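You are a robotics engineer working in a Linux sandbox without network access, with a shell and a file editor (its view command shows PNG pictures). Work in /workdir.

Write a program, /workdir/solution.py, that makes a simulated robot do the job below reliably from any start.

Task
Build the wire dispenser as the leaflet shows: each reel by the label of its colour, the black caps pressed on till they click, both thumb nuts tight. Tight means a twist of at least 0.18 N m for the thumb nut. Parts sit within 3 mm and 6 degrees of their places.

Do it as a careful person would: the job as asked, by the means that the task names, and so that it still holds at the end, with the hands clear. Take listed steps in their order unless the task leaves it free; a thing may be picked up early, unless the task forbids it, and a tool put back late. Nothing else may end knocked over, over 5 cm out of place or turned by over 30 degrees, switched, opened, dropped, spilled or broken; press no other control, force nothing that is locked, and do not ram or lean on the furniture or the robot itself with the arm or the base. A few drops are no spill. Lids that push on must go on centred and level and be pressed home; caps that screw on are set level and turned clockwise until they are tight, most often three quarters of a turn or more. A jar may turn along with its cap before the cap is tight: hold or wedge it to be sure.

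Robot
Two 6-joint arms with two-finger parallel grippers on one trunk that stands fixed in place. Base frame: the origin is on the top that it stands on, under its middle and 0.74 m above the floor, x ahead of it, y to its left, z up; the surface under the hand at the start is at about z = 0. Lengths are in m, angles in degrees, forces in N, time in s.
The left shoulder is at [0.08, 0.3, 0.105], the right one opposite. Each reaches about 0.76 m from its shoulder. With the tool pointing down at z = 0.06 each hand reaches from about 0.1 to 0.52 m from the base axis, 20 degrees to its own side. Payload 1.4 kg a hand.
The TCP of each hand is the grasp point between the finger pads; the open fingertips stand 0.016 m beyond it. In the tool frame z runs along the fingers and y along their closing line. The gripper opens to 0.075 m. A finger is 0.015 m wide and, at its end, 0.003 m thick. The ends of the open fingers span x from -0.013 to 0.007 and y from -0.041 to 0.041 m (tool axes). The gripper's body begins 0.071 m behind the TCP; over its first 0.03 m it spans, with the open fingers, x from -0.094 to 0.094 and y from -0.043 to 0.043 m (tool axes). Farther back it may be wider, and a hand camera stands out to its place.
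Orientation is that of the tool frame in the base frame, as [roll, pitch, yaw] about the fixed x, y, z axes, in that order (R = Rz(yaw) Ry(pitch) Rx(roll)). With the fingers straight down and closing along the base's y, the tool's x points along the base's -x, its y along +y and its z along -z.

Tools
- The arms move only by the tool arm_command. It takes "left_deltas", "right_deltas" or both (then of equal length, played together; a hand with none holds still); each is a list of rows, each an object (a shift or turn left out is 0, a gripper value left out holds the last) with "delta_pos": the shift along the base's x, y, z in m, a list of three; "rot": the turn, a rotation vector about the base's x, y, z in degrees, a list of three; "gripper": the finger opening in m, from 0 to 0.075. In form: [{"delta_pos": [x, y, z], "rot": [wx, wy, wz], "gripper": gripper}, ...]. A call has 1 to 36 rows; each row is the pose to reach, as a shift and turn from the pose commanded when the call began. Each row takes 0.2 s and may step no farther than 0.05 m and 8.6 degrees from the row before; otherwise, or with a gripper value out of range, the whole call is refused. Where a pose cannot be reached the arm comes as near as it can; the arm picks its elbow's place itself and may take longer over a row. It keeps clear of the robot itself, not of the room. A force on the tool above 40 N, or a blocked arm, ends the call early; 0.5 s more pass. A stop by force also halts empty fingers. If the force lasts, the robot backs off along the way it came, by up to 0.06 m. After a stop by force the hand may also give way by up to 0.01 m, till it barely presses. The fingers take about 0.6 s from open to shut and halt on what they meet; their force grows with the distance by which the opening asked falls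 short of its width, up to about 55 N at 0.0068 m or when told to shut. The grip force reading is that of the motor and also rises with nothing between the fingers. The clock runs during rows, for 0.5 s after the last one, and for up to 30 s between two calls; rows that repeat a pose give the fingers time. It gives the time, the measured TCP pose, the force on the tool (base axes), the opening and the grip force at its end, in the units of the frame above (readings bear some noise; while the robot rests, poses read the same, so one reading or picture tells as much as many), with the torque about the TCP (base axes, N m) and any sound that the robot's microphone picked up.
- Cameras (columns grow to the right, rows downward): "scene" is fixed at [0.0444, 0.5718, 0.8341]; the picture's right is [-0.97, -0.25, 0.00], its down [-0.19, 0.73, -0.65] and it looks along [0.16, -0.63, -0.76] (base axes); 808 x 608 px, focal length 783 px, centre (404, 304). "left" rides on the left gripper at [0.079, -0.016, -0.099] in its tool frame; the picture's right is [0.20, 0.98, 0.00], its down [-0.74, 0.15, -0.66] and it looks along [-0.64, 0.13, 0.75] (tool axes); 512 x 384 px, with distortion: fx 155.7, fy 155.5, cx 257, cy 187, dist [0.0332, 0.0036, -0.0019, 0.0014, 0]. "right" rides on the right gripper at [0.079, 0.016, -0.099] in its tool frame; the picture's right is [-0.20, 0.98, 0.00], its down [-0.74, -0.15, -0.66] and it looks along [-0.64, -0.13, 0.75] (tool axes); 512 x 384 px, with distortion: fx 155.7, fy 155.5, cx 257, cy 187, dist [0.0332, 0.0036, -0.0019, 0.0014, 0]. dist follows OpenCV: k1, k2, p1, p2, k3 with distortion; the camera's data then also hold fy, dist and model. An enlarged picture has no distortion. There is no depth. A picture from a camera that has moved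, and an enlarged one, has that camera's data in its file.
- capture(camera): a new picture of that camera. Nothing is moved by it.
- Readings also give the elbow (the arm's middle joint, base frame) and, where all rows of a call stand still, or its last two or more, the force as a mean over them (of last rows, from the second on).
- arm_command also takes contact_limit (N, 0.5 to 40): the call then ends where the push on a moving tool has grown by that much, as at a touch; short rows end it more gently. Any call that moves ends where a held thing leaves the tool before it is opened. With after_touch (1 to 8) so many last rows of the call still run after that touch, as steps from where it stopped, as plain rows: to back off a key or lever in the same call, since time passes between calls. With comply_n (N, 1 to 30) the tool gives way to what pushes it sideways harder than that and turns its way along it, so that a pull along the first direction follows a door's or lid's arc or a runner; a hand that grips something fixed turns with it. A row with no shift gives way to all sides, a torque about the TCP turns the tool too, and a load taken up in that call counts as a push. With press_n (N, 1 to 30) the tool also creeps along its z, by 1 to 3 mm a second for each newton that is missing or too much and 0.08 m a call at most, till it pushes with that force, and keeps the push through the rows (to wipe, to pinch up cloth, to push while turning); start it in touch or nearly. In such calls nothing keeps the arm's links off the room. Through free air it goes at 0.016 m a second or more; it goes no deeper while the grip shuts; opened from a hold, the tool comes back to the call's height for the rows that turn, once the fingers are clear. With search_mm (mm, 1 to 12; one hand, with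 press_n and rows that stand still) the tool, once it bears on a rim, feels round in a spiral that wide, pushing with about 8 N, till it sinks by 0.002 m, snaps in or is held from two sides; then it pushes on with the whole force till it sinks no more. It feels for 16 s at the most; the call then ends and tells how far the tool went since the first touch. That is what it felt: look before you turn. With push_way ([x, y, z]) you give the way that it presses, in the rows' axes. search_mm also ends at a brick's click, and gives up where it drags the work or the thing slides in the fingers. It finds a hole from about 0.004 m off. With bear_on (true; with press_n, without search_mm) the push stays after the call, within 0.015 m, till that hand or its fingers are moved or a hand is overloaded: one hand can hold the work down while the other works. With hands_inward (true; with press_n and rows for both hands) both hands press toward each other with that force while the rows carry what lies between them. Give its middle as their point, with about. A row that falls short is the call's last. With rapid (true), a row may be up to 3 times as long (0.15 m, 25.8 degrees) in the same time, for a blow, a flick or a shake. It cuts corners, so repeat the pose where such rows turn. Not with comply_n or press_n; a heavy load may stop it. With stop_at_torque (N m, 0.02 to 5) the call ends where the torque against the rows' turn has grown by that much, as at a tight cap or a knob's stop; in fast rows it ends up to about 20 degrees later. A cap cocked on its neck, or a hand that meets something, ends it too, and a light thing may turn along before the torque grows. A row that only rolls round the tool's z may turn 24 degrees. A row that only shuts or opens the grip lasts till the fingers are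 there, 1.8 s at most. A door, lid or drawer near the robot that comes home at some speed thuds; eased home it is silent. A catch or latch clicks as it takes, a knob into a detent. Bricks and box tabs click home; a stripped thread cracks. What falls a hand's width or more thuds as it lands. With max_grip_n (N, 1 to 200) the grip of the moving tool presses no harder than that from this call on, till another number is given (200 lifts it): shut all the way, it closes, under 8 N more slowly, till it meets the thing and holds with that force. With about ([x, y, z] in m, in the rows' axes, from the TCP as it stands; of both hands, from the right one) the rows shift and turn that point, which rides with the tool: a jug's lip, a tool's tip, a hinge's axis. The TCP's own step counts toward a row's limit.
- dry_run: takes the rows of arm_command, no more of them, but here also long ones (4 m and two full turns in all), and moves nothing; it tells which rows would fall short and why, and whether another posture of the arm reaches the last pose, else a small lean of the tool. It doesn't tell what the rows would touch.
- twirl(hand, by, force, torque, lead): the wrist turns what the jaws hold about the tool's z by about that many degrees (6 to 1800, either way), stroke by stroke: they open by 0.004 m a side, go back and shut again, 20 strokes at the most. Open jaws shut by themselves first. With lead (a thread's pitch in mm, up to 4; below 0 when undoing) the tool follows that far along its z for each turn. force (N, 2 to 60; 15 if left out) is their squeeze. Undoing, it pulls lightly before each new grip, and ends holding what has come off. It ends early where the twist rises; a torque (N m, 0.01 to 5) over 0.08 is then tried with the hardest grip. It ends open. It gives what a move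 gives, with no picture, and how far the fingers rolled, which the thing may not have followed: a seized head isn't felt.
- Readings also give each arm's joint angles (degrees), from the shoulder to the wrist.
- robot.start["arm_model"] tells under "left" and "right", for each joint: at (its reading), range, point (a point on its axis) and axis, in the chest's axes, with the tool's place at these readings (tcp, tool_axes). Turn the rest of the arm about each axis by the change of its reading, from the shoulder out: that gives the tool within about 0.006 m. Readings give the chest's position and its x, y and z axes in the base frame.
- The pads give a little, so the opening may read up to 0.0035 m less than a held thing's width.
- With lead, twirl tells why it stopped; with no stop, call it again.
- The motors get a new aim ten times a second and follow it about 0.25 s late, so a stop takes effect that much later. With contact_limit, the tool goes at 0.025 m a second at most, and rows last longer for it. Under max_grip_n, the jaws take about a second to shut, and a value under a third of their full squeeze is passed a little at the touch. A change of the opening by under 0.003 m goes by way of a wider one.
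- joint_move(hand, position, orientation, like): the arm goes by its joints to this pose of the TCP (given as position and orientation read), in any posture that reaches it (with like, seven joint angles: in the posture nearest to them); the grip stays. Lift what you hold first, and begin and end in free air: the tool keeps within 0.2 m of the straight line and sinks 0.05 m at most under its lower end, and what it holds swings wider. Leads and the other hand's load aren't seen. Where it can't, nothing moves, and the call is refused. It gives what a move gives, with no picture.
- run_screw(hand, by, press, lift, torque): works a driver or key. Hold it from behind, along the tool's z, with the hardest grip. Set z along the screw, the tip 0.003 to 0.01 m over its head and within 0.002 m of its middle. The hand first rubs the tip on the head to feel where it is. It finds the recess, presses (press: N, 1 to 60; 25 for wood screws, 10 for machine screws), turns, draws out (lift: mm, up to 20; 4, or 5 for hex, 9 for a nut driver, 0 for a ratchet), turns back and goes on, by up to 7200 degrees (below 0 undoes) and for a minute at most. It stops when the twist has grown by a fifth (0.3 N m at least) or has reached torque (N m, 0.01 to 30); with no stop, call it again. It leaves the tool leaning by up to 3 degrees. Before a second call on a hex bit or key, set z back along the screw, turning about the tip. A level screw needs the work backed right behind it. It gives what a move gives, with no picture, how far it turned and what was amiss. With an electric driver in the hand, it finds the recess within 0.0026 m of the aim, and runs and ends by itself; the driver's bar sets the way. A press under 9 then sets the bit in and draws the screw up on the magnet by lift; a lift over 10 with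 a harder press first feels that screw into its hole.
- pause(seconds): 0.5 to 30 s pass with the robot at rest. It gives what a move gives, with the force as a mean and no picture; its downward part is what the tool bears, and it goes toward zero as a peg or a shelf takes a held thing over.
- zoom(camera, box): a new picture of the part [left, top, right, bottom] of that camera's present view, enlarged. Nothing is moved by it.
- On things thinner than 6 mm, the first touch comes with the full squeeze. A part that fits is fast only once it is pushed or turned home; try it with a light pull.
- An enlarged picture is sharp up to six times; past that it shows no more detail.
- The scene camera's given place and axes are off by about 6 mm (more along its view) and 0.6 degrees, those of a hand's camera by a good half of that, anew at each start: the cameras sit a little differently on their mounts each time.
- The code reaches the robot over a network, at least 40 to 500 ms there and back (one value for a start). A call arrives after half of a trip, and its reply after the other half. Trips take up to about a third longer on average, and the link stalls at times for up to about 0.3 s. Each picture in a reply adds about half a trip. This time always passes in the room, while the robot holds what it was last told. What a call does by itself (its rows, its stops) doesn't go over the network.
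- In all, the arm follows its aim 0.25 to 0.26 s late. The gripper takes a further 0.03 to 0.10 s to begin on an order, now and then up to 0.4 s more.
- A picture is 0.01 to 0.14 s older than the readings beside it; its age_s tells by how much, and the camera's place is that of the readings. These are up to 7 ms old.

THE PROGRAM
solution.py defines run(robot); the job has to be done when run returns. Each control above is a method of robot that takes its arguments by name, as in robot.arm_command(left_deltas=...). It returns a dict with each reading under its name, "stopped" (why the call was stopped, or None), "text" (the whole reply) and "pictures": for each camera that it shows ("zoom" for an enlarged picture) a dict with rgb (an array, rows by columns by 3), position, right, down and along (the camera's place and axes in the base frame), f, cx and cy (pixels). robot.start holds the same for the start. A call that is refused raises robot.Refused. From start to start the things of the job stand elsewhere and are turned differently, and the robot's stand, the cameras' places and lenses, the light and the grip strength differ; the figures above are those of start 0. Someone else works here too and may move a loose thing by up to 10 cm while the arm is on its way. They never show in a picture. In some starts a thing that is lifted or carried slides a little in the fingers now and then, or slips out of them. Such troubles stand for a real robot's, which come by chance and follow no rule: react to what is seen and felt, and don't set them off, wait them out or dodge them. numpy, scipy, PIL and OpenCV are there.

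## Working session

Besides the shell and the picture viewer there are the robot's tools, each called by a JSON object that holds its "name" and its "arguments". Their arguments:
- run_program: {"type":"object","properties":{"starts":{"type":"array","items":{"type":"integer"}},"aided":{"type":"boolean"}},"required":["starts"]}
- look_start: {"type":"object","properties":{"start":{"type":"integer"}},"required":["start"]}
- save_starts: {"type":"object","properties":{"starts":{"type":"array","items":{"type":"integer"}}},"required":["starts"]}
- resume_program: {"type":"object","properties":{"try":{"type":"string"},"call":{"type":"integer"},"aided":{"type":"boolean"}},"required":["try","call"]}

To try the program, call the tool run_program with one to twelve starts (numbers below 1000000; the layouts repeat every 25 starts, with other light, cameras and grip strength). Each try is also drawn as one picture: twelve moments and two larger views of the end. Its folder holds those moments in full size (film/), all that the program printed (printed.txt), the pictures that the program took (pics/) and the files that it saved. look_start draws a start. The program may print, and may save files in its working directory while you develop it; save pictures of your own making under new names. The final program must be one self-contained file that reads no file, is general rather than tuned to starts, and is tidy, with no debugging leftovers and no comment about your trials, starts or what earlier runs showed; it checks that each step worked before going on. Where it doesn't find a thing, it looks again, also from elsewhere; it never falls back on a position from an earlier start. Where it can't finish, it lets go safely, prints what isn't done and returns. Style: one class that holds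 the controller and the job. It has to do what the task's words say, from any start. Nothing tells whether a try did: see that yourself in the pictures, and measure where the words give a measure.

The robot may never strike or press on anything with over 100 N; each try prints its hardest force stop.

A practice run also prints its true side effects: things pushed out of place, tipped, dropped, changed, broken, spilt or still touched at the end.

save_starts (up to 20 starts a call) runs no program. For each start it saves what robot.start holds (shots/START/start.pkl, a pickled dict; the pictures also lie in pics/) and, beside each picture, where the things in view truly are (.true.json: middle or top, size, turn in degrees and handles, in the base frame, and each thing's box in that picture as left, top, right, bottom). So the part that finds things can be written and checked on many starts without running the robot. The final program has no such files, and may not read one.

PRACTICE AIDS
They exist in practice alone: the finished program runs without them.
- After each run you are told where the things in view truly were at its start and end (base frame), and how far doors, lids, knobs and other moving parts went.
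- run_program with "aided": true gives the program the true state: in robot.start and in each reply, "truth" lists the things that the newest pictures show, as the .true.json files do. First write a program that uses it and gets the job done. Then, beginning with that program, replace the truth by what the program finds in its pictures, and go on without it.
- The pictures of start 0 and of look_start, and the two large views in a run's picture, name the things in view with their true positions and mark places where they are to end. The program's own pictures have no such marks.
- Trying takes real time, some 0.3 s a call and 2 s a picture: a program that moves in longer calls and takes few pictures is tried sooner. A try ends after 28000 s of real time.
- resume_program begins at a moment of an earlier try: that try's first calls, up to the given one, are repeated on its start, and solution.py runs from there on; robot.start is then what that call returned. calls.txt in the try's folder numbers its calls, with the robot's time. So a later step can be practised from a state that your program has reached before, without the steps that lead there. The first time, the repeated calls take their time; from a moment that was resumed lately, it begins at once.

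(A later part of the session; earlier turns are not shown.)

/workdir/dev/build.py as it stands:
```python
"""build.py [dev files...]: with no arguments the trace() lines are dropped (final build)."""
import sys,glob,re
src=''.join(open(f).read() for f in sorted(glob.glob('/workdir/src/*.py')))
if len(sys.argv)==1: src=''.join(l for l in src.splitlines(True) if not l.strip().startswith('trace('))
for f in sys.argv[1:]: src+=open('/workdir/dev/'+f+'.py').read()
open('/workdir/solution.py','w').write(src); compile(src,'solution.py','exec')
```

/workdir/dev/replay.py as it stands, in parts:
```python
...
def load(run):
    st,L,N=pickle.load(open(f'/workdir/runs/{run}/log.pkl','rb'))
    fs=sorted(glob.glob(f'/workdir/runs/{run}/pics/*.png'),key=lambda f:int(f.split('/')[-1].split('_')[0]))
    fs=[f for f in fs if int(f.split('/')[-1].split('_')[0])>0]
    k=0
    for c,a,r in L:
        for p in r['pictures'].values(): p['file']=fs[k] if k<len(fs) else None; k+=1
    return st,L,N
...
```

View /workdir/start0/pics/000_scene.png

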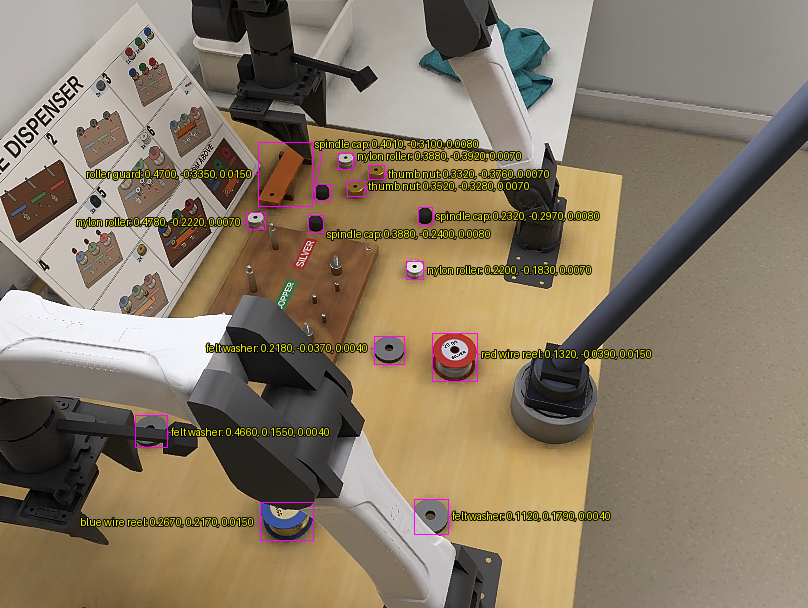

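```bash
cd /workdir; python3 dev/build.py hook; ls pics | head -50; python3 - <<'E'
import pickle
L=pickle.load(open('dev/layouts.pkl','rb'))
print(type(L), (L[0] if not isinstance(L,dict) else L[list(L)[0]]))
E
```

```text
layout.png
leaf.png
m0.png
m1.png
m2.png
t.png
<class 'dict'> [{'name': 'felt washer', 'centre': [0.466, 0.155, 0.004], 'size': [0.04, 0.038, 0.008], 'yaw': -157.0, 'tilt': 0, 'foot_top_z': [0.0, 0.008], 'box': [144, 130, 175, 156]}, {'name': 'blue wire reel', 'centre': [0.267, 0.217, 0.015], 'size': [0.056, 0.056, 0.03], 'yaw': 129.0, 'tilt': 0, 'foot_top_z': [0.0, 0.03], 'box': [200, -14, 225, -9]}, {'name': 'nylon roller', 'centre': [0.388, -0.392, 0.007], 'size': [0.024, 0.023, 0.014], 'yaw': -22.0, 'tilt': 0, 'foot_top_z': [0.0, 0.014]}, {'name': 'felt washer', 'centre': [0.218, -0.037, 0.004], 'size': [0.04, 0.038, 0.008], 'yaw': 135.0, 'tilt': 0, 'foot_top_z': [0.0, 0.008]}, {'name': 'green wire reel', 'centre': [0.56, 0.213, 0.015], 'size': [0.056, 0.056, 0.03], 'yaw': 170.0, 'tilt': 0, 'foot_top_z': [0.0, 0.03], 'box': [206, 190, 212, 209]}, {'name': 'nylon roller', 'centre': [0.22, -0.183, 0.007], 'size': [0.024, 0.023, 0.014], 'yaw': 6.0, 'tilt': 0, 'foot_top_z': [0.0, 0.014]}, {'name': 'felt washer', 'centre': [0.112, 0.179, 0.004], 'size': [0.04, 0.038, 0.008], 'yaw': 54.0, 'tilt': 0, 'foot_top_z': [0.0, 0.008]}, {'name': 'red wire reel', 'centre': [0.132, -0.039, 0.015], 'size': [0.056, 0.056, 0.03], 'yaw': -136.0, 'tilt': 0, 'foot_top_z': [0.0, 0.03]}, {'name': 'nylon roller', 'centre': [0.478, -0.222, 0.007], 'size': [0.024, 0.023, 0.014], 'yaw': 95.0, 'tilt': 0, 'foot_top_z': [0.0, 0.014]}, {'name': 'roller guard', 'centre': [0.47, -0.335, 0.015], 'size': [0.156, 0.034, 0.006], 'yaw': -90.0, 'tilt': 0, 'foot_top_z': [0.012, 0.018]},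 {'name': 'spindle cap', 'centre': [0.232, -0.297, 0.008], 'size': [0.022, 0.022, 0.016], 'yaw': -21.0, 'tilt': 0, 'foot_top_z': [0.0, 0.016]}, {'name': 'spindle cap', 'centre': [0.388, -0.24, 0.008], 'size': [0.022, 0.022, 0.016], 'yaw': -2.0, 'tilt': 0, 'foot_top_z': [0.0, 0.016]}, {'name': 'spindle cap', 'centre': [0.401, -0.31, 0.008], 'size': [0.022, 0.022, 0.016], 'yaw': 95.0, 'tilt': 0, 'foot_top_z': [0.0, 0.016]}, {'name': 'thumb nut', 'centre': [0.352, -0.328, 0.007], 'size': [0.026, 0.025, 0.014], 'yaw': -94.0, 'tilt': 0, 'foot_top_z': [0.0, 0.014]}, {'name': 'thumb nut', 'centre': [0.332, -0.376, 0.007], 'size': [0.026, 0.025, 0.014], 'yaw': 35.0, 'tilt': 0, 'foot_top_z': [0.0, 0.014]}]
```

{"name": "run_program", "arguments": {"starts": [0,21,8,7]}}

```text
start 0: the program ran to its end; ended at 604 s after 268 calls; force stops 0; side effects: none; picture: runs/009_start0/film.png
truly, at the start (base frame, m): felt washer middle [0.466, 0.155, 0.004], turned -157.0 degrees; blue wire reel middle [0.267, 0.217, 0.015], turned 129.0 degrees; nylon roller middle [0.388, -0.392, 0.007], turned -22.0 degrees; felt washer middle [0.218, -0.037, 0.004], turned 135.0 degrees; green wire reel middle [0.56, 0.213, 0.015], turned 170.0 degrees; nylon roller middle [0.22, -0.183, 0.007], turned 6.0 degrees; felt washer middle [0.112, 0.179, 0.004], turned 54.0 degrees; red wire reel middle [0.132, -0.039, 0.015], turned -136.0 degrees; nylon roller middle [0.478, -0.222, 0.007], turned 95.0 degrees; roller guard middle [0.47, -0.335, 0.015], turned -90.0 degrees; spindle cap middle [0.232, -0.297, 0.008], turned -21.0 degrees; spindle cap middle [0.388, -0.24, 0.008], turned -2.0 degrees; spindle cap middle [0.401, -0.31, 0.008], turned 95.0 degrees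; thumb nut middle [0.352, -0.328, 0.007], turned -94.0 degrees; thumb nut middle [0.332, -0.376, 0.007], turned 35.0 degrees; yellow jig peg middle [0.405, 0.391, 0.027], turned 90.0 degrees
truly, at the end (base frame, m): felt washer middle [0.423, 0.005, 0.022], turned 166.0 degrees; blue wire reel middle [0.267, 0.217, 0.015], turned 129.0 degrees; nylon roller middle [0.388, -0.392, 0.007], turned -22.0 degrees; green wire reel middle [0.56, 0.213, 0.015], turned 170.0 degrees; nylon roller middle [0.22, -0.183, 0.007], turned 6.0 degrees; red wire reel middle [0.132, -0.039, 0.015], turned -136.0 degrees; nylon roller middle [0.478, -0.222, 0.007], turned 95.0 degrees; roller guard middle [0.47, -0.335, 0.015], turned -90.0 degrees; spindle cap middle [0.232, -0.297, 0.008], turned -21.0 degrees; spindle cap middle [0.388, -0.24, 0.008], turned -2.0 degrees; spindle cap middle [0.401, -0.31, 0.008], turned 95.0 degrees; thumb nut middle [0.352, -0.328, 0.007], turned -94.0 degrees; thumb nut middle [0.332, -0.376, 0.007], turned 35.0 degrees; teal t-shirt middle [0.212, -0.739, 0.022]; leaflet middle [0.619, -0.14, 0.133], turned -91.0 degrees
nd out of reach, approached as far as the arm can: row 17 (row 17: joint 4 at its end (1 is at the shoulder); short by 0.009 m and 3.0 degrees)
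Traceback (most recent call last):
  File "solution.py", line 1244, in run
    try: _run(robot)
         ~~~~^^^^^^^
  File "solution.py", line 1222, in run
    DispenserBuilder(robot).build()
    ~~~~~~~~~~~~~~~~~~~~~~~~~~~~~^^
  File "solution.py", line 1216, in build
    self.fit(step)
    ~~~~~~~~^^^^^^
  File "solution.py", line 1182, in fit
    placing = self.fetch(step)
  File "solution.py", line 1062, in fetch
    self.pick_up(step.kind, placings)
    ~~~~~~~~~~~~^^^^^^^^^^^^^^^^^^^^^
  File "solution.py", line 977, in pick_up
    plans = [(part, self.plan_grasp(part, placings)) for part in self.find(kind)]
                                                                 ~~~~~~~~~^^^^^^
  File "solution.py", line 899, in find
    raise RuntimeError(f"no loose {kind.name} was found")
RuntimeError: no loose felt washer was found

cpu 56
............................................................................................................................................................................................................................................................................................................................................................................................................................................................................................................................................................................................................................................................................................................................................................................................................................................................................................................................................................................................................................................................................................................................................................................................................................................................................................................................................................................................................................................................................................................................................................

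start 21: the program ran to its end; ended at 1390 s after 1005 calls; force stops 1, the hardest at 40 N; side effects: none; picture: runs/009_start21/film.png
truly, at the start (base frame, m): felt washer middle [0.338, 0.292, 0.004], turned 40.0 degrees; blue wire reel middle [0.286, 0.412, 0.015], turned 167.0 degrees; nylon roller middle [0.6, -0.27, 0.007], turned -102.0 degrees; felt washer middle [0.359, 0.218, 0.004], turned 104.0 degrees; green wire reel middle [0.409, 0.392, 0.015], turned 158.0 degrees; nylon roller middle [0.208, -0.062, 0.007], turned -45.0 degrees; felt washer middle [0.476, 0.247, 0.004], turned -79.0 degrees; red wire reel middle [0.254, 0.209, 0.015], turned 9.0 degrees; nylon roller middle [0.315, -0.311, 0.007], turned 138.0 degrees; roller guard middle [0.455, -0.222, 0.015], turned -86.0 degrees; spindle cap middle [0.257, -0.126, 0.008], turned 1.0 degrees; spindle cap middle [0.391, -0.231, 0.008], turned -104.0 degrees; spindle cap middle [0.333, -0.149, 0.008], turned 80.0 degrees; thumb nut middle [0.198, -0.286, 0.007], turned -145.0 degrees; thumb nut middle [0.439, -0.341, 0.007], turned -141.0 degrees; wooden rest middle [0.455, -0.222, 0.006], turned -86.0 degrees
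truly, at the end (base frame, m): blue wire reel middle [0.424, 0.105, 0.041], turned 97.0 degrees; nylon roller middle [0.311, -0.009, 0.025], turned -40.0 degrees; green wire reel middle [0.423, 0.021, 0.041], turned 76.0 degrees; nylon roller middle [0.334, 0.02, 0.025], turned -73.0 degrees; red wire reel middle [0.423, -0.065, 0.041], turned 3.0 degrees; nylon roller middle [0.311, 0.049, 0.025], turned -135.0 degrees; roller guard middle [0.323, 0.02, 0.036], turned -90.0 degrees; spindle cap middle [0.446, -0.026, 0.029], turned 32.0 degrees; spindle cap middle [0.423, -0.065, 0.065], turned -68.0 degrees; spindle cap middle [0.423, 0.105, 0.065], turned 83.0 degrees; thumb nut middle [0.323, -0.042, 0.051], turned -103.0 degrees; thumb nut middle [0.313, 0.117, 0.025], turned -147.0 degrees; teal t-shirt middle [0.212, -0.639, 0.022]; red jig peg middle [0.305, 0.539, 0.027], turned 90.0 degrees; blue jig peg middle [0.305, 0.491, 0.027], turned 90.0 degrees; yellow jig peg middle [0.355, 0.539, 0.027], turned 90.0 degrees
2  0. ]
[984] sight right 156 55 [0.39 0.36 0.8  4.95 7.21 3.03] [-0.4  0.8  0.2] [0.05 0.09 0.06]
[984] line [ 0.2  0.9 -3.5] [0. 0. 0.]
[988] held 0.71 8 [-2.1  0.2 20.6] [ 0.2  0.1 -0.2] [-0.   0.2  0. ]
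[990] sight right 153 53 [0.37 0.32 0.72 4.32 6.35 2.85] [-0.2  1.  -0.3] [0.01 0.11 0.06]
[990] line [-0.4  0.2 -2.6] [0. 0. 0.]
[991]   enter 0.0 [1.2 0.5 1.1] [1.0, 0.5, 1.1]
[992]   enter 0.0015 [ 0.3  0.4 -1.6] [1.1, -0.7, 1.2]
[993]   enter 0.003 [ 0.3 -0.1 -3.3] [-0.3, -0.3, 0.9]
[994]   press [0.5 0.1 5.8] [2.7, 2.2, 4.5]
  #995 t=1310.9 twirl: None | fingers rolled: 291.0 | strokes: 9
[995]   twirl [ 0.7  3.8 -4.2] [1.9, 1.5, 0.4]
  #997 t=1369.4 twirl: the arm has no room for the st | fingers rolled: 160.0 | strokes: 6 | stopped: the arm has no room for the strokes
[997]   twirl [ 2.9 -1.3 -7.9] [-0.1, 0.5, 0.6]
[1002] sight right 11 3 [  7.49   7.31  34.75 115.69 149.77  24.91] [-0.2 -1.5 -0.1] [-0.04  0.02 -0.11]
[1003] seated thumb nut 0.0 [0. 0. 0.] [0. 0. 0.]
cpu 94
............................................................................................................................................................................................................................................................................................................................................................................................................................................................................................................................................................................................................................................................................................................................................................................................................................................................................................................................................................................................................................................................................................................................................................................................................................................................................................................................................................................................................................................................................................................................................................

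start 8: the program ran to its end; ended at 2974 s after 2327 calls; force stops 1, the hardest at 40 N; side effects: none; picture: runs/009_start8/film.png
truly, at the start (base frame, m): felt washer middle [0.23, 0.237, 0.004], turned -163.0 degrees; blue wire reel middle [0.346, 0.161, 0.015], turned 137.0 degrees; nylon roller middle [0.214, -0.181, 0.007], turned 136.0 degrees; felt washer middle [0.264, 0.102, 0.004], turned -26.0 degrees; green wire reel middle [0.488, 0.175, 0.015], turned 22.0 degrees; nylon roller middle [0.199, -0.243, 0.007], turned 178.0 degrees; felt washer middle [0.415, 0.314, 0.004], turned 11.0 degrees; red wire reel middle [0.132, 0.097, 0.015], turned -141.0 degrees; nylon roller middle [0.2, -0.011, 0.007], turned -30.0 degrees; roller guard middle [0.485, -0.352, 0.015], turned -100.0 degrees; spindle cap middle [0.168, -0.291, 0.008], turned 9.0 degrees; spindle cap middle [0.285, -0.238, 0.008], turned -25.0 degrees; spindle cap middle [0.353, -0.285, 0.008], turned 31.0 degrees; thumb nut middle [0.379, -0.333, 0.007], turned 130.0 degrees; yellow jig peg middle [0.405, 0.391, 0.027], turned 90.0 degrees; yellow jig peg middle [0.355, 0.391, 0.027], turned 90.0 degrees
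truly, at the end (base frame, m): blue wire reel middle [0.423, 0.004, 0.041], turned 124.0 degrees; nylon roller middle [0.214, -0.181, 0.007], turned 136.0 degrees; green wire reel middle [0.423, -0.079, 0.041], turned -32.0 degrees; nylon roller middle [0.199, -0.243, 0.007], turned 178.0 degrees; red wire reel middle [0.423, -0.164, 0.041], turned -98.0 degrees; nylon roller middle [0.2, -0.011, 0.007], turned -30.0 degrees; roller guard middle [0.485, -0.352, 0.015], turned -100.0 degrees; spindle cap middle [0.168, -0.291, 0.008], turned 9.0 degrees; spindle cap middle [0.423, -0.08, 0.065], turned -85.0 degrees; spindle cap middle [0.423, 0.005, 0.065], turned 88.0 degrees; thumb nut middle [0.153, -0.39, 0.007], turned 93.0 degrees; thumb nut middle [0.379, -0.333, 0.007], turned 130.0 degrees; peg holder middle [0.355, 0.415, 0.011], turned -90.0 degrees; red jig peg middle [0.405, 0.439, 0.027], turned 90.0 degrees; teal t-shirt middle [0.212, -0.739, 0.022]; leaflet middle [0.634, -0.115, 0.133], turned -90.0 degrees
t hand out of reach, approached as far as the arm can: row 4 (row 4: joint 4 at its end (1 is at the shoulder); short by 0.01 m and 3.0 degrees)
Traceback (most recent call last):
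  File "solution.py", line 1244, in run
    try: _run(robot)
         ~~~~^^^^^^^
  File "solution.py", line 1222, in run
    DispenserBuilder(robot).build()
    ~~~~~~~~~~~~~~~~~~~~~~~~~~~~~^^
  File "solution.py", line 1216, in build
    self.fit(step)
    ~~~~~~~~^^^^^^
  File "solution.py", line 1182, in fit
    placing = self.fetch(step)
  File "solution.py", line 1062, in fetch
    self.pick_up(step.kind, placings)
    ~~~~~~~~~~~~^^^^^^^^^^^^^^^^^^^^^
  File "solution.py", line 977, in pick_up
    plans = [(part, self.plan_grasp(part, placings)) for part in self.find(kind)]
                                                                 ~~~~~~~~~^^^^^^
  File "solution.py", line 899, in find
    raise RuntimeError(f"no loose {kind.name} was found")
RuntimeError: no loose black cap was found

cpu 381
............................................................................................................................................................................................................................................................................................................................................................................................................................................................................................................................................................................................................................................................................................................................................................................................................................................................................................................................................................................................................................................................................................................................................................................................................................................................................................................................................................................................................................................................................................................................................................

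start 7: the program ran to its end; ended at 1047 s after 2997 calls; force stops 0; side effects: none; picture: runs/009_start7/film.png
truly, at the start (base frame, m): felt washer middle [0.191, -0.225, 0.004], turned 109.0 degrees; blue wire reel middle [0.372, 0.11, 0.015], turned 57.0 degrees; nylon roller middle [0.152, -0.346, 0.007], turned -174.0 degrees; felt washer middle [0.176, -0.107, 0.004], turned 60.0 degrees; green wire reel middle [0.632, 0.131, 0.015], turned -122.0 degrees; nylon roller middle [0.235, -0.52, 0.007], turned -159.0 degrees; felt washer middle [0.418, 0.005, 0.004], turned -138.0 degrees; red wire reel middle [0.23, 0.157, 0.015], turned 32.0 degrees; nylon roller middle [0.372, -0.52, 0.007], turned -55.0 degrees; roller guard middle [0.464, -0.426, 0.015], turned -97.0 degrees; spindle cap middle [0.269, -0.359, 0.008], turned 101.0 degrees; spindle cap middle [0.383, -0.407, 0.008], turned 54.0 degrees; spindle cap middle [0.371, -0.351, 0.008], turned -117.0 degrees; thumb nut middle [0.292, -0.445, 0.007], turned 42.0 degrees; thumb nut middle [0.38, -0.47, 0.007], turned 158.0 degrees; yellow jig peg middle [0.405, 0.291, 0.027], turned 90.0 degrees
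truly, at the end (base frame, m): felt washer middle [0.106, -0.192, 0.004], turned 112.0 degrees; blue wire reel middle [0.372, 0.11, 0.015], turned 57.0 degrees; nylon roller middle [0.152, -0.346, 0.007], turned -174.0 degrees; felt washer middle [0.422, -0.18, 0.022], turned 48.0 degrees; green wire reel middle [0.632, 0.131, 0.015], turned -122.0 degrees; nylon roller middle [0.235, -0.52, 0.007], turned -159.0 degrees; felt washer middle [0.423, -0.095, 0.022], turned -101.0 degrees; red wire reel middle [0.23, 0.157, 0.015], turned 32.0 degrees; nylon roller middle [0.372, -0.52, 0.007], turned -55.0 degrees; roller guard middle [0.464, -0.426, 0.015], turned -97.0 degrees; spindle cap middle [0.269, -0.359, 0.008], turned 101.0 degrees; spindle cap middle [0.383, -0.407, 0.008], turned 54.0 degrees; spindle cap middle [0.371, -0.351, 0.008], turned -117.0 degrees; thumb nut middle [0.292, -0.445, 0.007], turned 42.0 degrees; thumb nut middle [0.38, -0.47, 0.007], turned 158.0 degrees; teal t-shirt middle [0.212, -0.839, 0.022]
s body; short by 0.02 m and 0.0 degrees)
  #2995 t=1044.9 arm_command: None | left hand out of reach, approached as far as the arm can: row 1 (row 1: the arm would meet the robot's body; short by 0.006 m and 0.0 degrees)
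[2995] take -190 0 miss 51.8 0.0507 [-0.4, 2.6, 4.7]
  #2997 t=1046.7 arm_command: None | left hand out of reach, approached as far as the arm can: row 1 (row 1: the arm would meet the robot's body; short by 0.011 m and 0.0 degrees)
Traceback (most recent call last):
  File "solution.py", line 1244, in run
    try: _run(robot)
         ~~~~^^^^^^^
  File "solution.py", line 1222, in run
    DispenserBuilder(robot).build()
    ~~~~~~~~~~~~~~~~~~~~~~~~~~~~~^^
  File "solution.py", line 1216, in build
    self.fit(step)
    ~~~~~~~~^^^^^^
  File "solution.py", line 1182, in fit
    placing = self.fetch(step)
  File "solution.py", line 1069, in fetch
    raise RuntimeError(f"no {step.kind.name} could be picked up")
RuntimeError: no felt washer could be picked up

cpu 174
............................................................................................................................................................................................................................................................................................................................................................................................................................................................................................................................................................................................................................................................................................................................................................................................................................................................................................................................................................................................................................................................................................................................................................................................................................................................................................................................................................................................................................................................................................................................................................
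```

```bash
cd /workdir; cut -c1-220 runs/009_start21/printed.txt | head -230
```

```text
[6] base scene ('blue', 'green', 'red') 271 [0.38983651 0.02478129 0.01674626] -0.18273662590588816
[10] sight right 228 95 [0.34 0.32 0.34 3.21 4.15 1.46] [-0. -0. -0.] [-0.   -0.04  0.  ]
[14] sight right 252 90 [0.34 0.37 0.31 2.94 3.64 1.79] [-0. -0. -0.] [ 0.   -0.01  0.  ]
[18] sight right 232 70 [0.55 0.29 0.41 3.36 6.11 1.23] [0. 0. 0.] [-0.01 -0.    0.  ]
[22] sight right 243 81 [0.34 0.27 0.3  2.64 3.91 1.65] [-0. -0. -0.] [ 0. -0.  0.]
[25] sight right 203 66 [0.5  0.38 0.86 3.54 4.68 2.18] [ 0. -0.  0.] [0.01 0.02 0.  ]
[28] sight right 250 88 [0.43 0.24 0.51 2.42 4.09 1.15] [-0.1 -0.   0. ] [ 0.02 -0.05 -0.01]
[31] sight right 261 106 [0.3  0.4  0.45 2.41 3.04 1.79] [-0. -0. -0.] [ 0.   -0.01  0.  ]
[31] calibrated right [-0.52  0.63  0.56 -0.94 -0.66 -1.93] [-5.7  4.1 -0.1  7.  -1.8  1.2] [ 0.1 -0.2 -0.1] [0.3785 0.0197 0.0171] -0.12043232589503168
[37] sight left 235 108 [0.36 0.39 0.39 3.22 3.7  1.59] [ 0.  0. -0.] [-0.01 -0.   -0.  ]
[41] sight left 237 75 [0.51 0.25 0.36 2.66 5.34 1.15] [ 0. -0. -0.] [ 0.    0.02 -0.  ]
[45] sight left 249 93 [0.29 0.32 0.33 2.55 3.32 1.74] [0. 0. 0.] [ 0.  0. -0.]
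[49] sight left 242 80 [0.33 0.28 0.31 2.5  3.46 1.78] [-0.  0.  0.] [ 0. -0.  0.]
[52] sight left 192 62 [0.51 0.41 1.01 3.74 4.46 2.45] [0. 0. 0.] [-0.    0.01  0.  ]
[55] sight left 255 103 [0.3  0.41 0.51 2.33 2.98 1.76] [-0.  0.  0.] [-0. -0. -0.]
[58] sight left 254 92 [0.43 0.22 0.44 2.11 4.11 1.06] [ 0. -0.  0.] [0.   0.01 0.  ]
[58] calibrated left [-0.    0.35  0.58 -1.    0.62  1.61] [  2.7  -0.8 -12.5  -3.1   1.1  -3.6] [0.1 0.2 0. ] [0.3786 0.019  0.0172] -0.03906250917737104
[75] survey 
   felt washer: 1.00@0.363,0.216 1.00@0.480,0.246 1.00@0.342,0.290 
   blue reel: 0.96@0.290,0.410 
   green reel: 0.89@0.412,0.391 
   red reel: 1.00@0.258,0.208 
   black cap: 1.00@0.395,-0.232 1.00@0.335,-0.150 1.00@0.259,-0.127 0.57@0.102,-0.320 
   nylon roller: 1.00@0.211,-0.063 1.00@0.318,-0.312 1.00@0.603,-0.271 0.58@0.538,-0.030 0.57@0.537,0.031 0.56@0.538,0.048 0.56@0.538,-0.179 0.56@0.538,0.219 
   guard: 0.86@0.462,-0.224 
   thumb nut: 1.00@0.201,-0.287 1.00@0.443,-0.342
[75] ===== felt washer [0.048 0.085] 137.7
[75] pick felt washer [0.363 0.216 0.   ] left -16 6 0.0 direct
[79] loose felt washer 1.0 [361.6 217.9  -2.2] [ 1.3 -0.4 -2.2] 0.0
[81] loose felt washer 1.0 [360.6 216.9  -2.2] [-0.9 -1.  -0. ] 0.0
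[87] take -15 6 miss 1.9 0.0387 [2.3, -0.8, 0.0]
[90] held 0.95 1 [-1.1 -0.1 16.4] [-0.4 -0.1 -0.8] [ 0.1  0.3 -0. ]
[92] sight left 254 92 [0.32 0.2  0.39 2.89 4.76 1.15] [-0.3 -0.4 -0.9] [ 0.05  0.01 -0.14]
[92] line [  3.9  -2.3 -17.7] [0. 0. 0.]
[98] held 0.97 1 [-1.  -0.2 16.3] [ 0.  -0.  -0.1] [ 0.  0. -0.]
[100] sight left 251 89 [0.25 0.18 0.35 2.63 4.46 1.11] [-0.6 -0.7 -0.2] [ 0.04 -0.01 -0.19]
[100] line [-1.   0.6 -3.8] [0. 0. 0.]
[106] held 0.95 1 [-1.  -0.2 16.3] [ 0.  -0.  -0.1] [ 0.   0.1 -0. ]
[108] sight left 248 86 [0.24 0.18 0.34 2.62 4.53 1.12] [-0.6 -0.9 -0.6] [ 0.02 -0.09 -0.16]
[108] line [-0.3  0.3 -1.7] [0. 0. 0.]
[109]   enter 0.0 [0.4 0.1 0. ] [5.2, -2.7, 2.1]
[110]   enter 0.0015 [-0.8  0.1 -1.6] [6.1, -2.6, 1.2]
[111]   enter 0.003 [-0.3  0.2 -1.8] [-1.3, 1.6, -0.4]
[112]   slide [ 0.1 -0.4  3.6] [-0.9, 0.4, 1.9]
  #113 t=218.5 arm_command: None | the left tool went since the first touch: [-0.0003, -0.0002, -0.0001]
[113]   search [ 0.6  0.8 -1.6] [-1.0, -0.7, 6.3]
[114]   slide [ 0.6  0.7 -1.2] [-5.0, 3.5, 2.1]
[118] sight left 241 79 [0.11 0.17 0.28 2.01 3.57 1.09] [-0.4  0.7 -0.1] [-0.01 -0.02  0.15]
[119] seated felt washer 0.83 [ 0.1 -0.9  0.6] [0.2 0.5 0. ]
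[119] ===== felt washer [0.048 0.   ] 222.6
[119] pick felt washer [0.48  0.246 0.   ] left -7 12 0.01 direct
[122] loose felt washer 1.0 [478.5 248.8  -3.1] [ 2.9  0.1 -3.1] 0.0
[124] loose felt washer 1.0 [478.4 249.2  -2.6] [-0.1  0.4  0.4] 0.0
[127] take -7 12 miss 5.2 0.0515 [2.0, 0.3, 0.6]
[129] pick felt washer [0.342 0.29  0.   ] left -2 12 0.01 direct
[132] loose felt washer 1.0 [339.8 292.7  -1.9] [ 1.8  0.  -1.9] 0.0
[134] loose felt washer 1.0 [339.2 292.8  -1.8] [-0.6  0.2  0.1] 0.0
[137] take -2 12 miss 0.4 0.0381 [1.8, 0.3, 4.7]
[140] held 0.92 1 [-1.4 -0.1 17.1] [-0.3 -0.1 -0.9] [-0.2  0.1  0. ]
[142] sight left 227 65 [0.3  0.23 0.34 3.12 4.5  1.2 ] [ 0.5 -0.6 -0.1] [-0.05  0.05 -0.05]
[142] line [  3.7  -1.2 -12.8] [0. 0. 0.]
[148] held 0.97 1 [-1.3 -0.1 17. ] [ 0.1  0.  -0.2] [-0.1  0.1  0. ]
[150] sight left 227 69 [0.26 0.21 0.33 2.98 4.46 1.21] [0.8 0.1 0. ] [-0.01  0.01  0.01]
[150] line [ 0.1  1.3 -4.1] [0. 0. 0.]
[156] held 0.97 1 [-1.3 -0.  16.9] [ 0.   0.  -0.1] [-0.1  0.   0. ]
[158] sight left 228 69 [0.25 0.2  0.34 3.02 4.38 1.22] [0.8 0.  0.3] [-0.09  0.05  0.07]
[158] line [ 0.1 -0.5 -2. ] [0. 0. 0.]
[159]   enter 0.0 [-0.4  0.8  1.3] [-1.6, 0.7, -0.8]
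[160]   enter 0.0015 [-0.6 -0.  -1.2] [2.5, -0.9, 1.7]
[161]   enter 0.003 [ 0.1 -0.2 -4.3] [2.9, -2.8, 1.9]
[162]   slide [-0.1  0.7  1.3] [2.9, -2.3, 0.7]
[166] sight left 219 65 [0.13 0.14 0.29 2.66 3.91 1.23] [-0.1  0.1 -0.1] [-0.02  0.03  0.01]
[167] seated felt washer 0.85 [ 0.2 -0.7  0.8] [ 0.2  0.3 -0. ]
[167] ===== felt washer [ 0.048 -0.085] 278.9
[167] pick felt washer [ 0.478  0.249 -0.003] left -37 24 0.37 direct
[170] loose felt washer 1.0 [477.7 246.9  -2.7] [ 2.9 -1.5 -2.7] 0.0
[172] loose felt washer 0.97 [476.9 245.8  -2.6] [-0.8 -1.1  0.1] 0.0
[177] take -37 24 miss 0.6 0.037 [-3.3, -0.4, -0.6]
[180] held 0.82 8 [ 0.1 -0.2 16.9] [-0.8 -0.2 -1.2] [ 0.  1. -0.]
[182] sight left 111 21 [0.47 0.34 0.47 5.98 8.4  2.84] [-0.4 -1.3  1.1] [-0.17  0.02  0.07]
[182] line [  4.2  -3.  -13.5] [0. 0. 0.]
[188] held 0.77 8 [-0.4 -0.1 17.5] [-0.5  0.1  0.6] [ 0.  -0.4 -0. ]
[190] sight left 106 15 [0.36 0.26 0.45 5.39 7.47 2.65] [-0.1 -1.1  1.1] [-0.18  0.04  0.06]
[190] line [ 1.7 -0.4 -0.6] [0. 0. 0.]
[196] held 0.82 8 [-1.6  0.1 19.3] [-1.2  0.2  1.8] [ 0.1 -0.9 -0. ]
[198] sight left 114 21 [0.33 0.25 0.45 5.14 6.16 2.5 ] [-0.1 -1.   1.1] [-0.18  0.03  0.03]
[198] line [ 1.1 -0.4  2. ] [0. 0. 0.]
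[204] held 0.86 2 [-1.7  0.  19.5] [-0.1 -0.   0.2] [ 0.2  0.  -0.1]
[206] sight left 122 28 [0.29 0.24 0.42 4.73 5.29 2.3 ] [ 0.3 -0.6  1.1] [-0.12 -0.01  0.06]
[206] line [ 2.5 -1.7  0.9] [0. 0. 0.]
[209] held 0.78 8 [-0.9 -0.1 18.3] [ 0.7 -0.1 -1.2] [-0.1  0.5  0. ]
[211] sight left 109 18 [0.35 0.27 0.45 5.43 6.77 2.53] [ 0.3 -0.1  0.1] [-0.11  0.06  0.11]
[211] line [ 1.6 -0.9 -3.6] [-2.  -2.3  0. ]
[217] held 0.88 1 [-0.7 -0.1 17.9] [ 0.2 -0.1 -0.4] [-0.  -0.2  0. ]
[219] sight left 104 17 [0.39 0.3  0.44 5.84 8.85 3.03] [ 0.2 -0.5  0.4] [-0.14  0.05  0.13]
[219] line [-0.1 -1.  -2.5] [0. 0. 0.]
[225]   enter 0.0 [-0.1  0.9  1.2] [-3.1, 3.7, -1.8]
[226]   enter 0.0015 [-1.1  0.3  0.4] [0.8, 0.1, 1.7]
[227]   enter 0.003 [-1.3  0.6 -2.7] [-0.8, 0.9, 1.0]
  #228 t=337.9 arm_command: stopped in row 5 (left hand):  | stopped in row 5 (left hand): the force on the tool changed by as much as was asked; the commanded pose now lies on the row's line, as far along as the tool go
[228]   slide [-2.2  0.9 39. ] [-6.0, 4.9, -2.1]
  #229 t=344.5 arm_command: stopped in row 6 (left hand):  | the left tool went since the first touch: [0.0004, -0.0017, -0.0388] | stopped in row 6 (left hand): it sank and bears again, or is held from two sides; the co
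[229]   search [-2.5 -0.4  0. ] [0.8, -1.3, 3.5]
[230]   slide [0.4 0.1 0.6] [-5.2, 4.6, -1.4]
[234] sight left 128 34 [0.15 0.21 0.32 3.46 4.28 2.22] [-0.2  0.2  0.8] [-0.22  0.15  0.18]
[235] seated felt washer 0.84 [-0.4 -0.9  0.7] [-0.1 -0.1  0. ]
[235] ===== blue reel [0.048 0.085] 348.5
[236] pick blue reel [0.29 0.41 0.  ] left 71 12 0.07 direct
[240] loose blue reel 0.92 [285.6 414.2  -0.9] [-0.4  0.2 -0.9] 0.0
[243] loose blue reel 0.96 [286.3 413.7  -1. ] [ 0.7 -0.4 -0.1] 0.0
[247] take 42 6 miss 0.5 0.0533 [-3.5, -1.5, 0.0]
[250] held 0.95 1 [-0.6  0.4 18. ] [ 1.2  0.4 -0.7] [-0.4  0.1  0. ]
[252] sight left 238 76 [0.36 0.2  0.45 2.81 5.76 1.17] [ 0.4  0.4 -0.8] [ 0.07 -0.03 -0.04]
[252] line [  3.3  -0.3 -12.4] [0. 0. 0.]
[258] held 0.95 1 [-0.6  0.5 18. ] [-0.   0.1  0. ] [-0.2 -0.1  0. ]
[260] sight left 239 77 [0.34 0.2  0.45 2.72 5.98 1.12] [ 0.3  1.1 -0.9] [0.07 0.01 0.07]
[260] line [-1.8  1.2 -6.5] [0. 0. 0.]
[266] held 0.95 1 [-0.7  0.5 18.2] [-0.2  0.   0.2] [-0.2 -0.1  0. ]
[268] sight left 237 75 [0.29 0.18 0.42 2.6  5.57 1.13] [0.3 0.5 0.3] [ 0.11 -0.05  0.01]
[268] line [ 1.1 -0.6 -0.4] [0. 0. 0.]
[274] held 0.93 1 [-0.8  0.5 18.3] [-0.  0.  0.] [-0.2 -0.1  0. ]
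[276] sight left 240 78 [0.3  0.18 0.45 2.7  5.65 1.15] [ 0.7  1.2 -0.5] [0.11 0.03 0.08]
[276] line [ 0.6 -0.5 -2.1] [0. 0. 0.]
[282] held 0.95 1 [-0.7  0.6 18.2] [ 0.  0. -0.] [-0.2  0.   0. ]
[284] sight left 237 75 [0.3  0.18 0.44 2.61 5.73 1.1 ] [ 0.5  1.2 -0.6] [ 0.13 -0.01  0.06]
[284] line [-1.   0.3 -1.9] [0. 0. 0.]
[290] held 0.95 1 [-0.7  0.6 18.2] [-0.  0. -0.] [-0.2 -0.   0. ]
[292] sight left 239 77 [0.3  0.18 0.43 2.58 5.51 1.11] [ 0.3  0.5 -0.5] [ 0.14 -0.   -0.01]
[292] line [-1.6  0.4 -3.1] [0. 0. 0.]
[298]   enter 0.0 [-1.9  1.3  0.3] [3.3, -0.9, -0.8]
[299]   enter 0.0015 [-2.   0.3 -0.1] [-1.2, -0.1, -1.4]
[300]   enter 0.003 [-0.3  0.1 -4. ] [1.8, -0.9, -0.1]
[301]   slide [-0.4 -1.1  1.3] [-1.8, 1.7, -0.6]
[305] sight left 237 75 [0.29 0.18 0.43 2.58 5.72 1.12] [-0.4 -0.3 -0. ] [ 0.08  0.03 -0.14]
[306] seated blue reel 0.96 [ 0.4 -0.2  0.3] [-0.  -0.5 -0. ]
[306] ===== green reel [0.048 0.   ] 418.7
[306] pick green reel [0.412 0.391 0.   ] left 44 12 0.04 direct
[309] loose green reel 0.97 [409.7 394.3  -2.5] [ 0.7  1.3 -2.5] 0.0
[311] loose green reel 0.96 [409.  395.7  -2.3] [-0.6  1.4  0.2] 0.0
[315] take 45 12 miss 0.6 0.0544 [2.3, 0.7, 4.4]
[318] held 0.96 1 [ 0.2  0.2 17.5] [ 1.   0.2 -1.3] [-0.4 -0.   0.1]
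[320] sight left 216 54 [0.37 0.25 0.44 3.62 5.02 1.41] [ 0.7 -0.2 -0.2] [-0.11  0.11 -0.04]
[320] line [  4.9  -4.  -15.1] [0. 0. 0.]
[326] held 0.96 1 [ 0.2  0.3 17.5] [-0.  0.  0.] [-0.2 -0.   0. ]
[328] sight left 213 56 [0.33 0.23 0.44 3.6  5.13 1.35] [1.  0.2 0.1] [-0.14  0.11  0.07]
[328] line [-0.1 -0.3 -8.8] [0. 0. 0.]
[334] held 0.96 1 [ 0.2  0.3 17.5] [-0.  0. -0.] [-0.2 -0.   0. ]
[336] sight left 204 48 [0.29 0.21 0.43 3.54 4.93 1.38] [ 0.5 -0.2  0.1] [-0.12  0.1   0.03]
[336] line [-1.8  0.8 -2.2] [0. 0. 0.]
[342] held 0.97 1 [ 0.2  0.4 17.5] [0. 0. 0.] [-0.2  0.1  0. ]
[344] sight left 207 47 [0.28 0.2  0.4  3.32 4.76 1.36] [ 0.1 -0.8  0.1] [-0.11  0.15 -0.08]
[344] line [ 1.1 -1.5  0.4] [0. 0. 0.]
[350] held 0.96 1 [-0.4  0.4 17.6] [-0.6  0.   0.1] [-0.2 -1.2  0. ]
[352] sight left 212 50 [0.28 0.21 0.39 3.24 4.68 1.32] [ 0.2 -1.   0.4] [-0.14  0.1  -0.07]
[352] line [ 1.6 -1.5 -2.3] [0. 0. 0.]
[358] held 0.95 1 [-0.4  0.4 17.7] [-0.  0.  0.] [-0.1  0.   0. ]
[360] sight left 212 51 [0.29 0.21 0.4  3.34 4.82 1.32] [ 0.1 -0.6 -0.1] [-0.1   0.14 -0.12]
[360] line [ 1.4 -0.9 -1.7] [0. 0. 0.]
[366]   enter 0.0 [ 0.4 -0.8  2. ] [-0.5, 1.5, -3.0]
[367]   enter 0.0015 [-2.   1.1 -3.5] [6.8, -4.8, 0.2]
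[368]   enter 0.003 [ 1.4 -1.  -0.1] [-3.6, 3.3, -4.5]
  #369 t=479.8 arm_command: stopped in row 7 (left hand):  | stopped in row 7 (left hand): the force on the tool changed by as much as was asked; the commanded pose now lies on the row's line, as far along as the tool go
[369]   slide [-3.   1.7 28.2] [-5.0, 3.3, -3.3]
  #370 t=499.8 arm_command: None | the left tool went since the first touch: [0.0009, -0.0003, -0.0008]
[370]   search [-1.5 -0.4 -2.1] [1.3, 0.9, 4.3]
[371]   slide [-3.7  2.  -2.2] [5.1, -1.7, 7.9]
[375] sight left 222 60 [0.25 0.2  0.34 3.36 5.04 1.39] [-0.6 -1.4 -0.6] [-0.07  0.16 -0.2 ]
[376] seated green reel 0.95 [-0.1  0.3 -0.4] [-0.2 -0.3  0. ]
[376] ===== red reel [ 0.048 -0.085] 504.2
[376] pick red reel [0.258 0.208 0.   ] right 69 24 0.2 direct
[383] loose red reel 0.98 [259.6 210.6   4.6] [-2.4 -3.4  4.6] -0.0
[385] loose red reel 1.0 [260.  209.9   3.3] [ 0.4 -0.7 -1.2] 0.0
[391] take 69 24 miss 2.9 0.0671 [2.9, 8.5, 0.3]
[394] pick red reel [0.26  0.21  0.003] right 39 24 0.22 direct
[397] loose red reel 0.99 [259.3 210.    3.1] [-2.7 -0.9  3.1] -0.0
[400] loose red reel 0.95 [257.6 210.5   5.2] [-1.7  0.4  2. ] -0.0
[405] take 39 24 miss 0.5 0.054 [2.5, 8.7, 0.6]
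[408] held 0.88 3 [ 1.9  0.5 19.1] [ 1.2  0.5 -0.2] [-0.2 -0.2  0.1]
[410] sight right 208 46 [0.25 0.18 0.3  2.41 4.32 1.31] [-0.4 -0.1 -0.8] [-0.06  0.01 -0.03]
[410] line [ 4.9  1.  -9.1] [0. 0. 0.]
[416] held 0.87 1 [ 2.1  0.6 18.9] [ 0.2  0.1 -0.3] [-0.1  0.2  0. ]
[418] sight right 206 44 [0.24 0.18 0.32 2.62 4.67 1.35] [ 0.3 -1.4 -0.2] [ 0.03 -0.01 -0.27]
[418] line [ 1.3 -0.4 -3.1] [0. 0. 0.]
[424] held 0.83 8 [ 2.1  0.7 18.9] [ 0.  0. -0.] [-0.1 -0.   0. ]
[426] sight right 207 45 [0.23 0.18 0.35 2.92 4.49 1.45] [ 0.2 -1.8 -1.2] [-0.03  0.02 -0.26]
[426] line [-1.5 -1.3 -3.2] [0. 0. 0.]
[431] held 0.89 1 [ 2.1  0.6 18.9] [ 0. -0.  0.] [ 0.   0.1 -0. ]
[433] sight right 205 43 [0.22 0.18 0.31 2.64 4.43 1.35] [ 0.2 -1.1 -0.2] [ 0.06 -0.02 -0.21]
[433] line [-0.4  0.5 -1. ] [0. 0. 0.]
[439] held 0.91 1 [ 2.   0.6 19. ] [-0.1 -0.   0.1] [ 0.  -0.1 -0. ]
[441] sight right 204 42 [0.26 0.19 0.39 3.28 5.12 1.59] [-0.7 -0.1 -0.8] [-0.    0.02 -0.01]
[441] line [-2.8 -1.1 -5.9] [0. 0. 0.]
[447] held 0.85 1 [ 2.1  0.7 18.9] [ 0.1  0.1 -0.1] [-0. -0.  0.]
[449] sight right 205 43 [0.23 0.18 0.33 2.71 4.61 1.42] [-0.1 -0.5 -0.3] [ 0.09  0.03 -0.13]
[449] line [-0.2 -0.5 -1.9] [0. 0. 0.]
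[450]   enter 0.0 [0.1 0.  1.1] [2.2, 1.1, -0.4]
[451]   enter 0.0015 [ 0.1 -0.3 -0.6] [2.5, 1.6, -0.3]
[452]   enter 0.003 [-0.3  1.1 -2.6] [0.8, 0.0, 0.8]
[453]   slide [-0.8  0.   2.5] [0.9, -0.4, 0.0]
[457] sight right 202 40 [0.24 0.18 0.37 3.02 4.71 1.61] [-0.7 -0.2 -0.5] [ 0.01  0.07 -0.08]
[458] seated red reel 0.98 [0.5 0.3 0.2] [-0.1  0.   0. ]
[458] ===== black cap [0.048 0.085] 611.2
[458] pick black cap [ 0.335 -0.15   0.   ] left -59 18 0.06 direct
[465] loose black cap 0.87 [ 336.9 -152.2    0.5] [-0.8  1.1  0.5] -0.0
[467] loose black cap 0.91 [ 336.9 -152.3    0.9] [-0.  -0.   0.4] -0.0
[469] take -59 18 miss 0.6 0.0208 [3.8, -6.1, 1.6]
[472] held 0.94 1 [-0.4 -0.1 18.4] [-0.6 -0.1 -1.9] [ 0. -1. -0.]
[474] sight left 245 83 [0.28 0.21 0.36 2.67 3.89 1.3 ] [-0.4  0.5 -0.8] [-0.02 -0.09  0.05]
[474] line [  2.2  -3.1 -13.9] [0. 0. 0.]
[480] held 0.94 1 [-0.4 -0.2 18.3] [ 0.1 -0.  -0.1] [ 0. -0. -0.]
[482] sight left 242 81 [0.23 0.21 0.33 2.51 3.64 1.26] [-0.5  0.3 -0.2] [ 0.06 -0.14  0.06]
[482] line [ 1.8 -0.9 -3.6] [0. 0. 0.]
[488] held 0.88 1 [-0.4 -0.2 18.3] [ 0. -0. -0.] [ 0.  -0.2 -0. ]
[490] sight left 241 79 [0.22 0.21 0.33 2.44 3.75 1.22] [-0.6  0.5 -0.1] [ 0.03 -0.09 -0.01]
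[490] line [ 0.7 -0.3  0.7] [0. 0. 0.]
[496] held 0.91 1 [-0.4 -0.2 18.3] [ 0.  0. -0.] [ 0.   0.2 -0. ]
[498] sight left 242 80 [0.22 0.2  0.32 2.52 3.69 1.22] [-0.9  0.2 -0.7] [ 0.01 -0.06 -0.01]
[498] line [ 0.6 -0.2 -1.9] [0. 0. 0.]
[503] held 0.88 1 [-0.3 -0.2 18.3] [ 0.  0. -0.] [ 0.  0. -0.]
[505] sight left 243 81 [0.22 0.2  0.32 2.5  3.66 1.25] [-0.9  0.4 -0.7] [ 0.06 -0.07 -0.03]
[505] line [-0.1  0.1 -1.9] [0. 0. 0.]
[506]   enter 0.0 [-1.6  1.3 -0.6] [2.6, -0.9, 2.2]
[507]   enter 0.0015 [-2.1  0.6 -0.7] [3.2, -0.5, 7.2]
[508]   enter 0.003 [-1.8  0.4 -1.2] [-3.9, 1.1, 4.6]
  #510 t=688.2 arm_command: None | heard: snap
[510]   press 12 [-0.3 -1.  -2. ] [-2.8, 0.6, 12.4]
[511]   press 20 [-0.3 -0.2 -2.9] [-1.4, 1.0, 20.7]
[512]   press 28 [-2.   0.6 -8.8] [-4.1, 2.3, 27.3]
  #513 t=694.5 arm_command: stopped in row 1 (left hand):  | stopped in row 1 (left hand): the force on the tool passed its limit at 40 N (the readings are from after the stop); the commanded pose is now the measured one
[516] sight left 246 84 [0.24 0.2  0.33 2.51 3.65 1.24] [-1.   0.  -0.2] [ 0.04 -0.09 -0.06]
```

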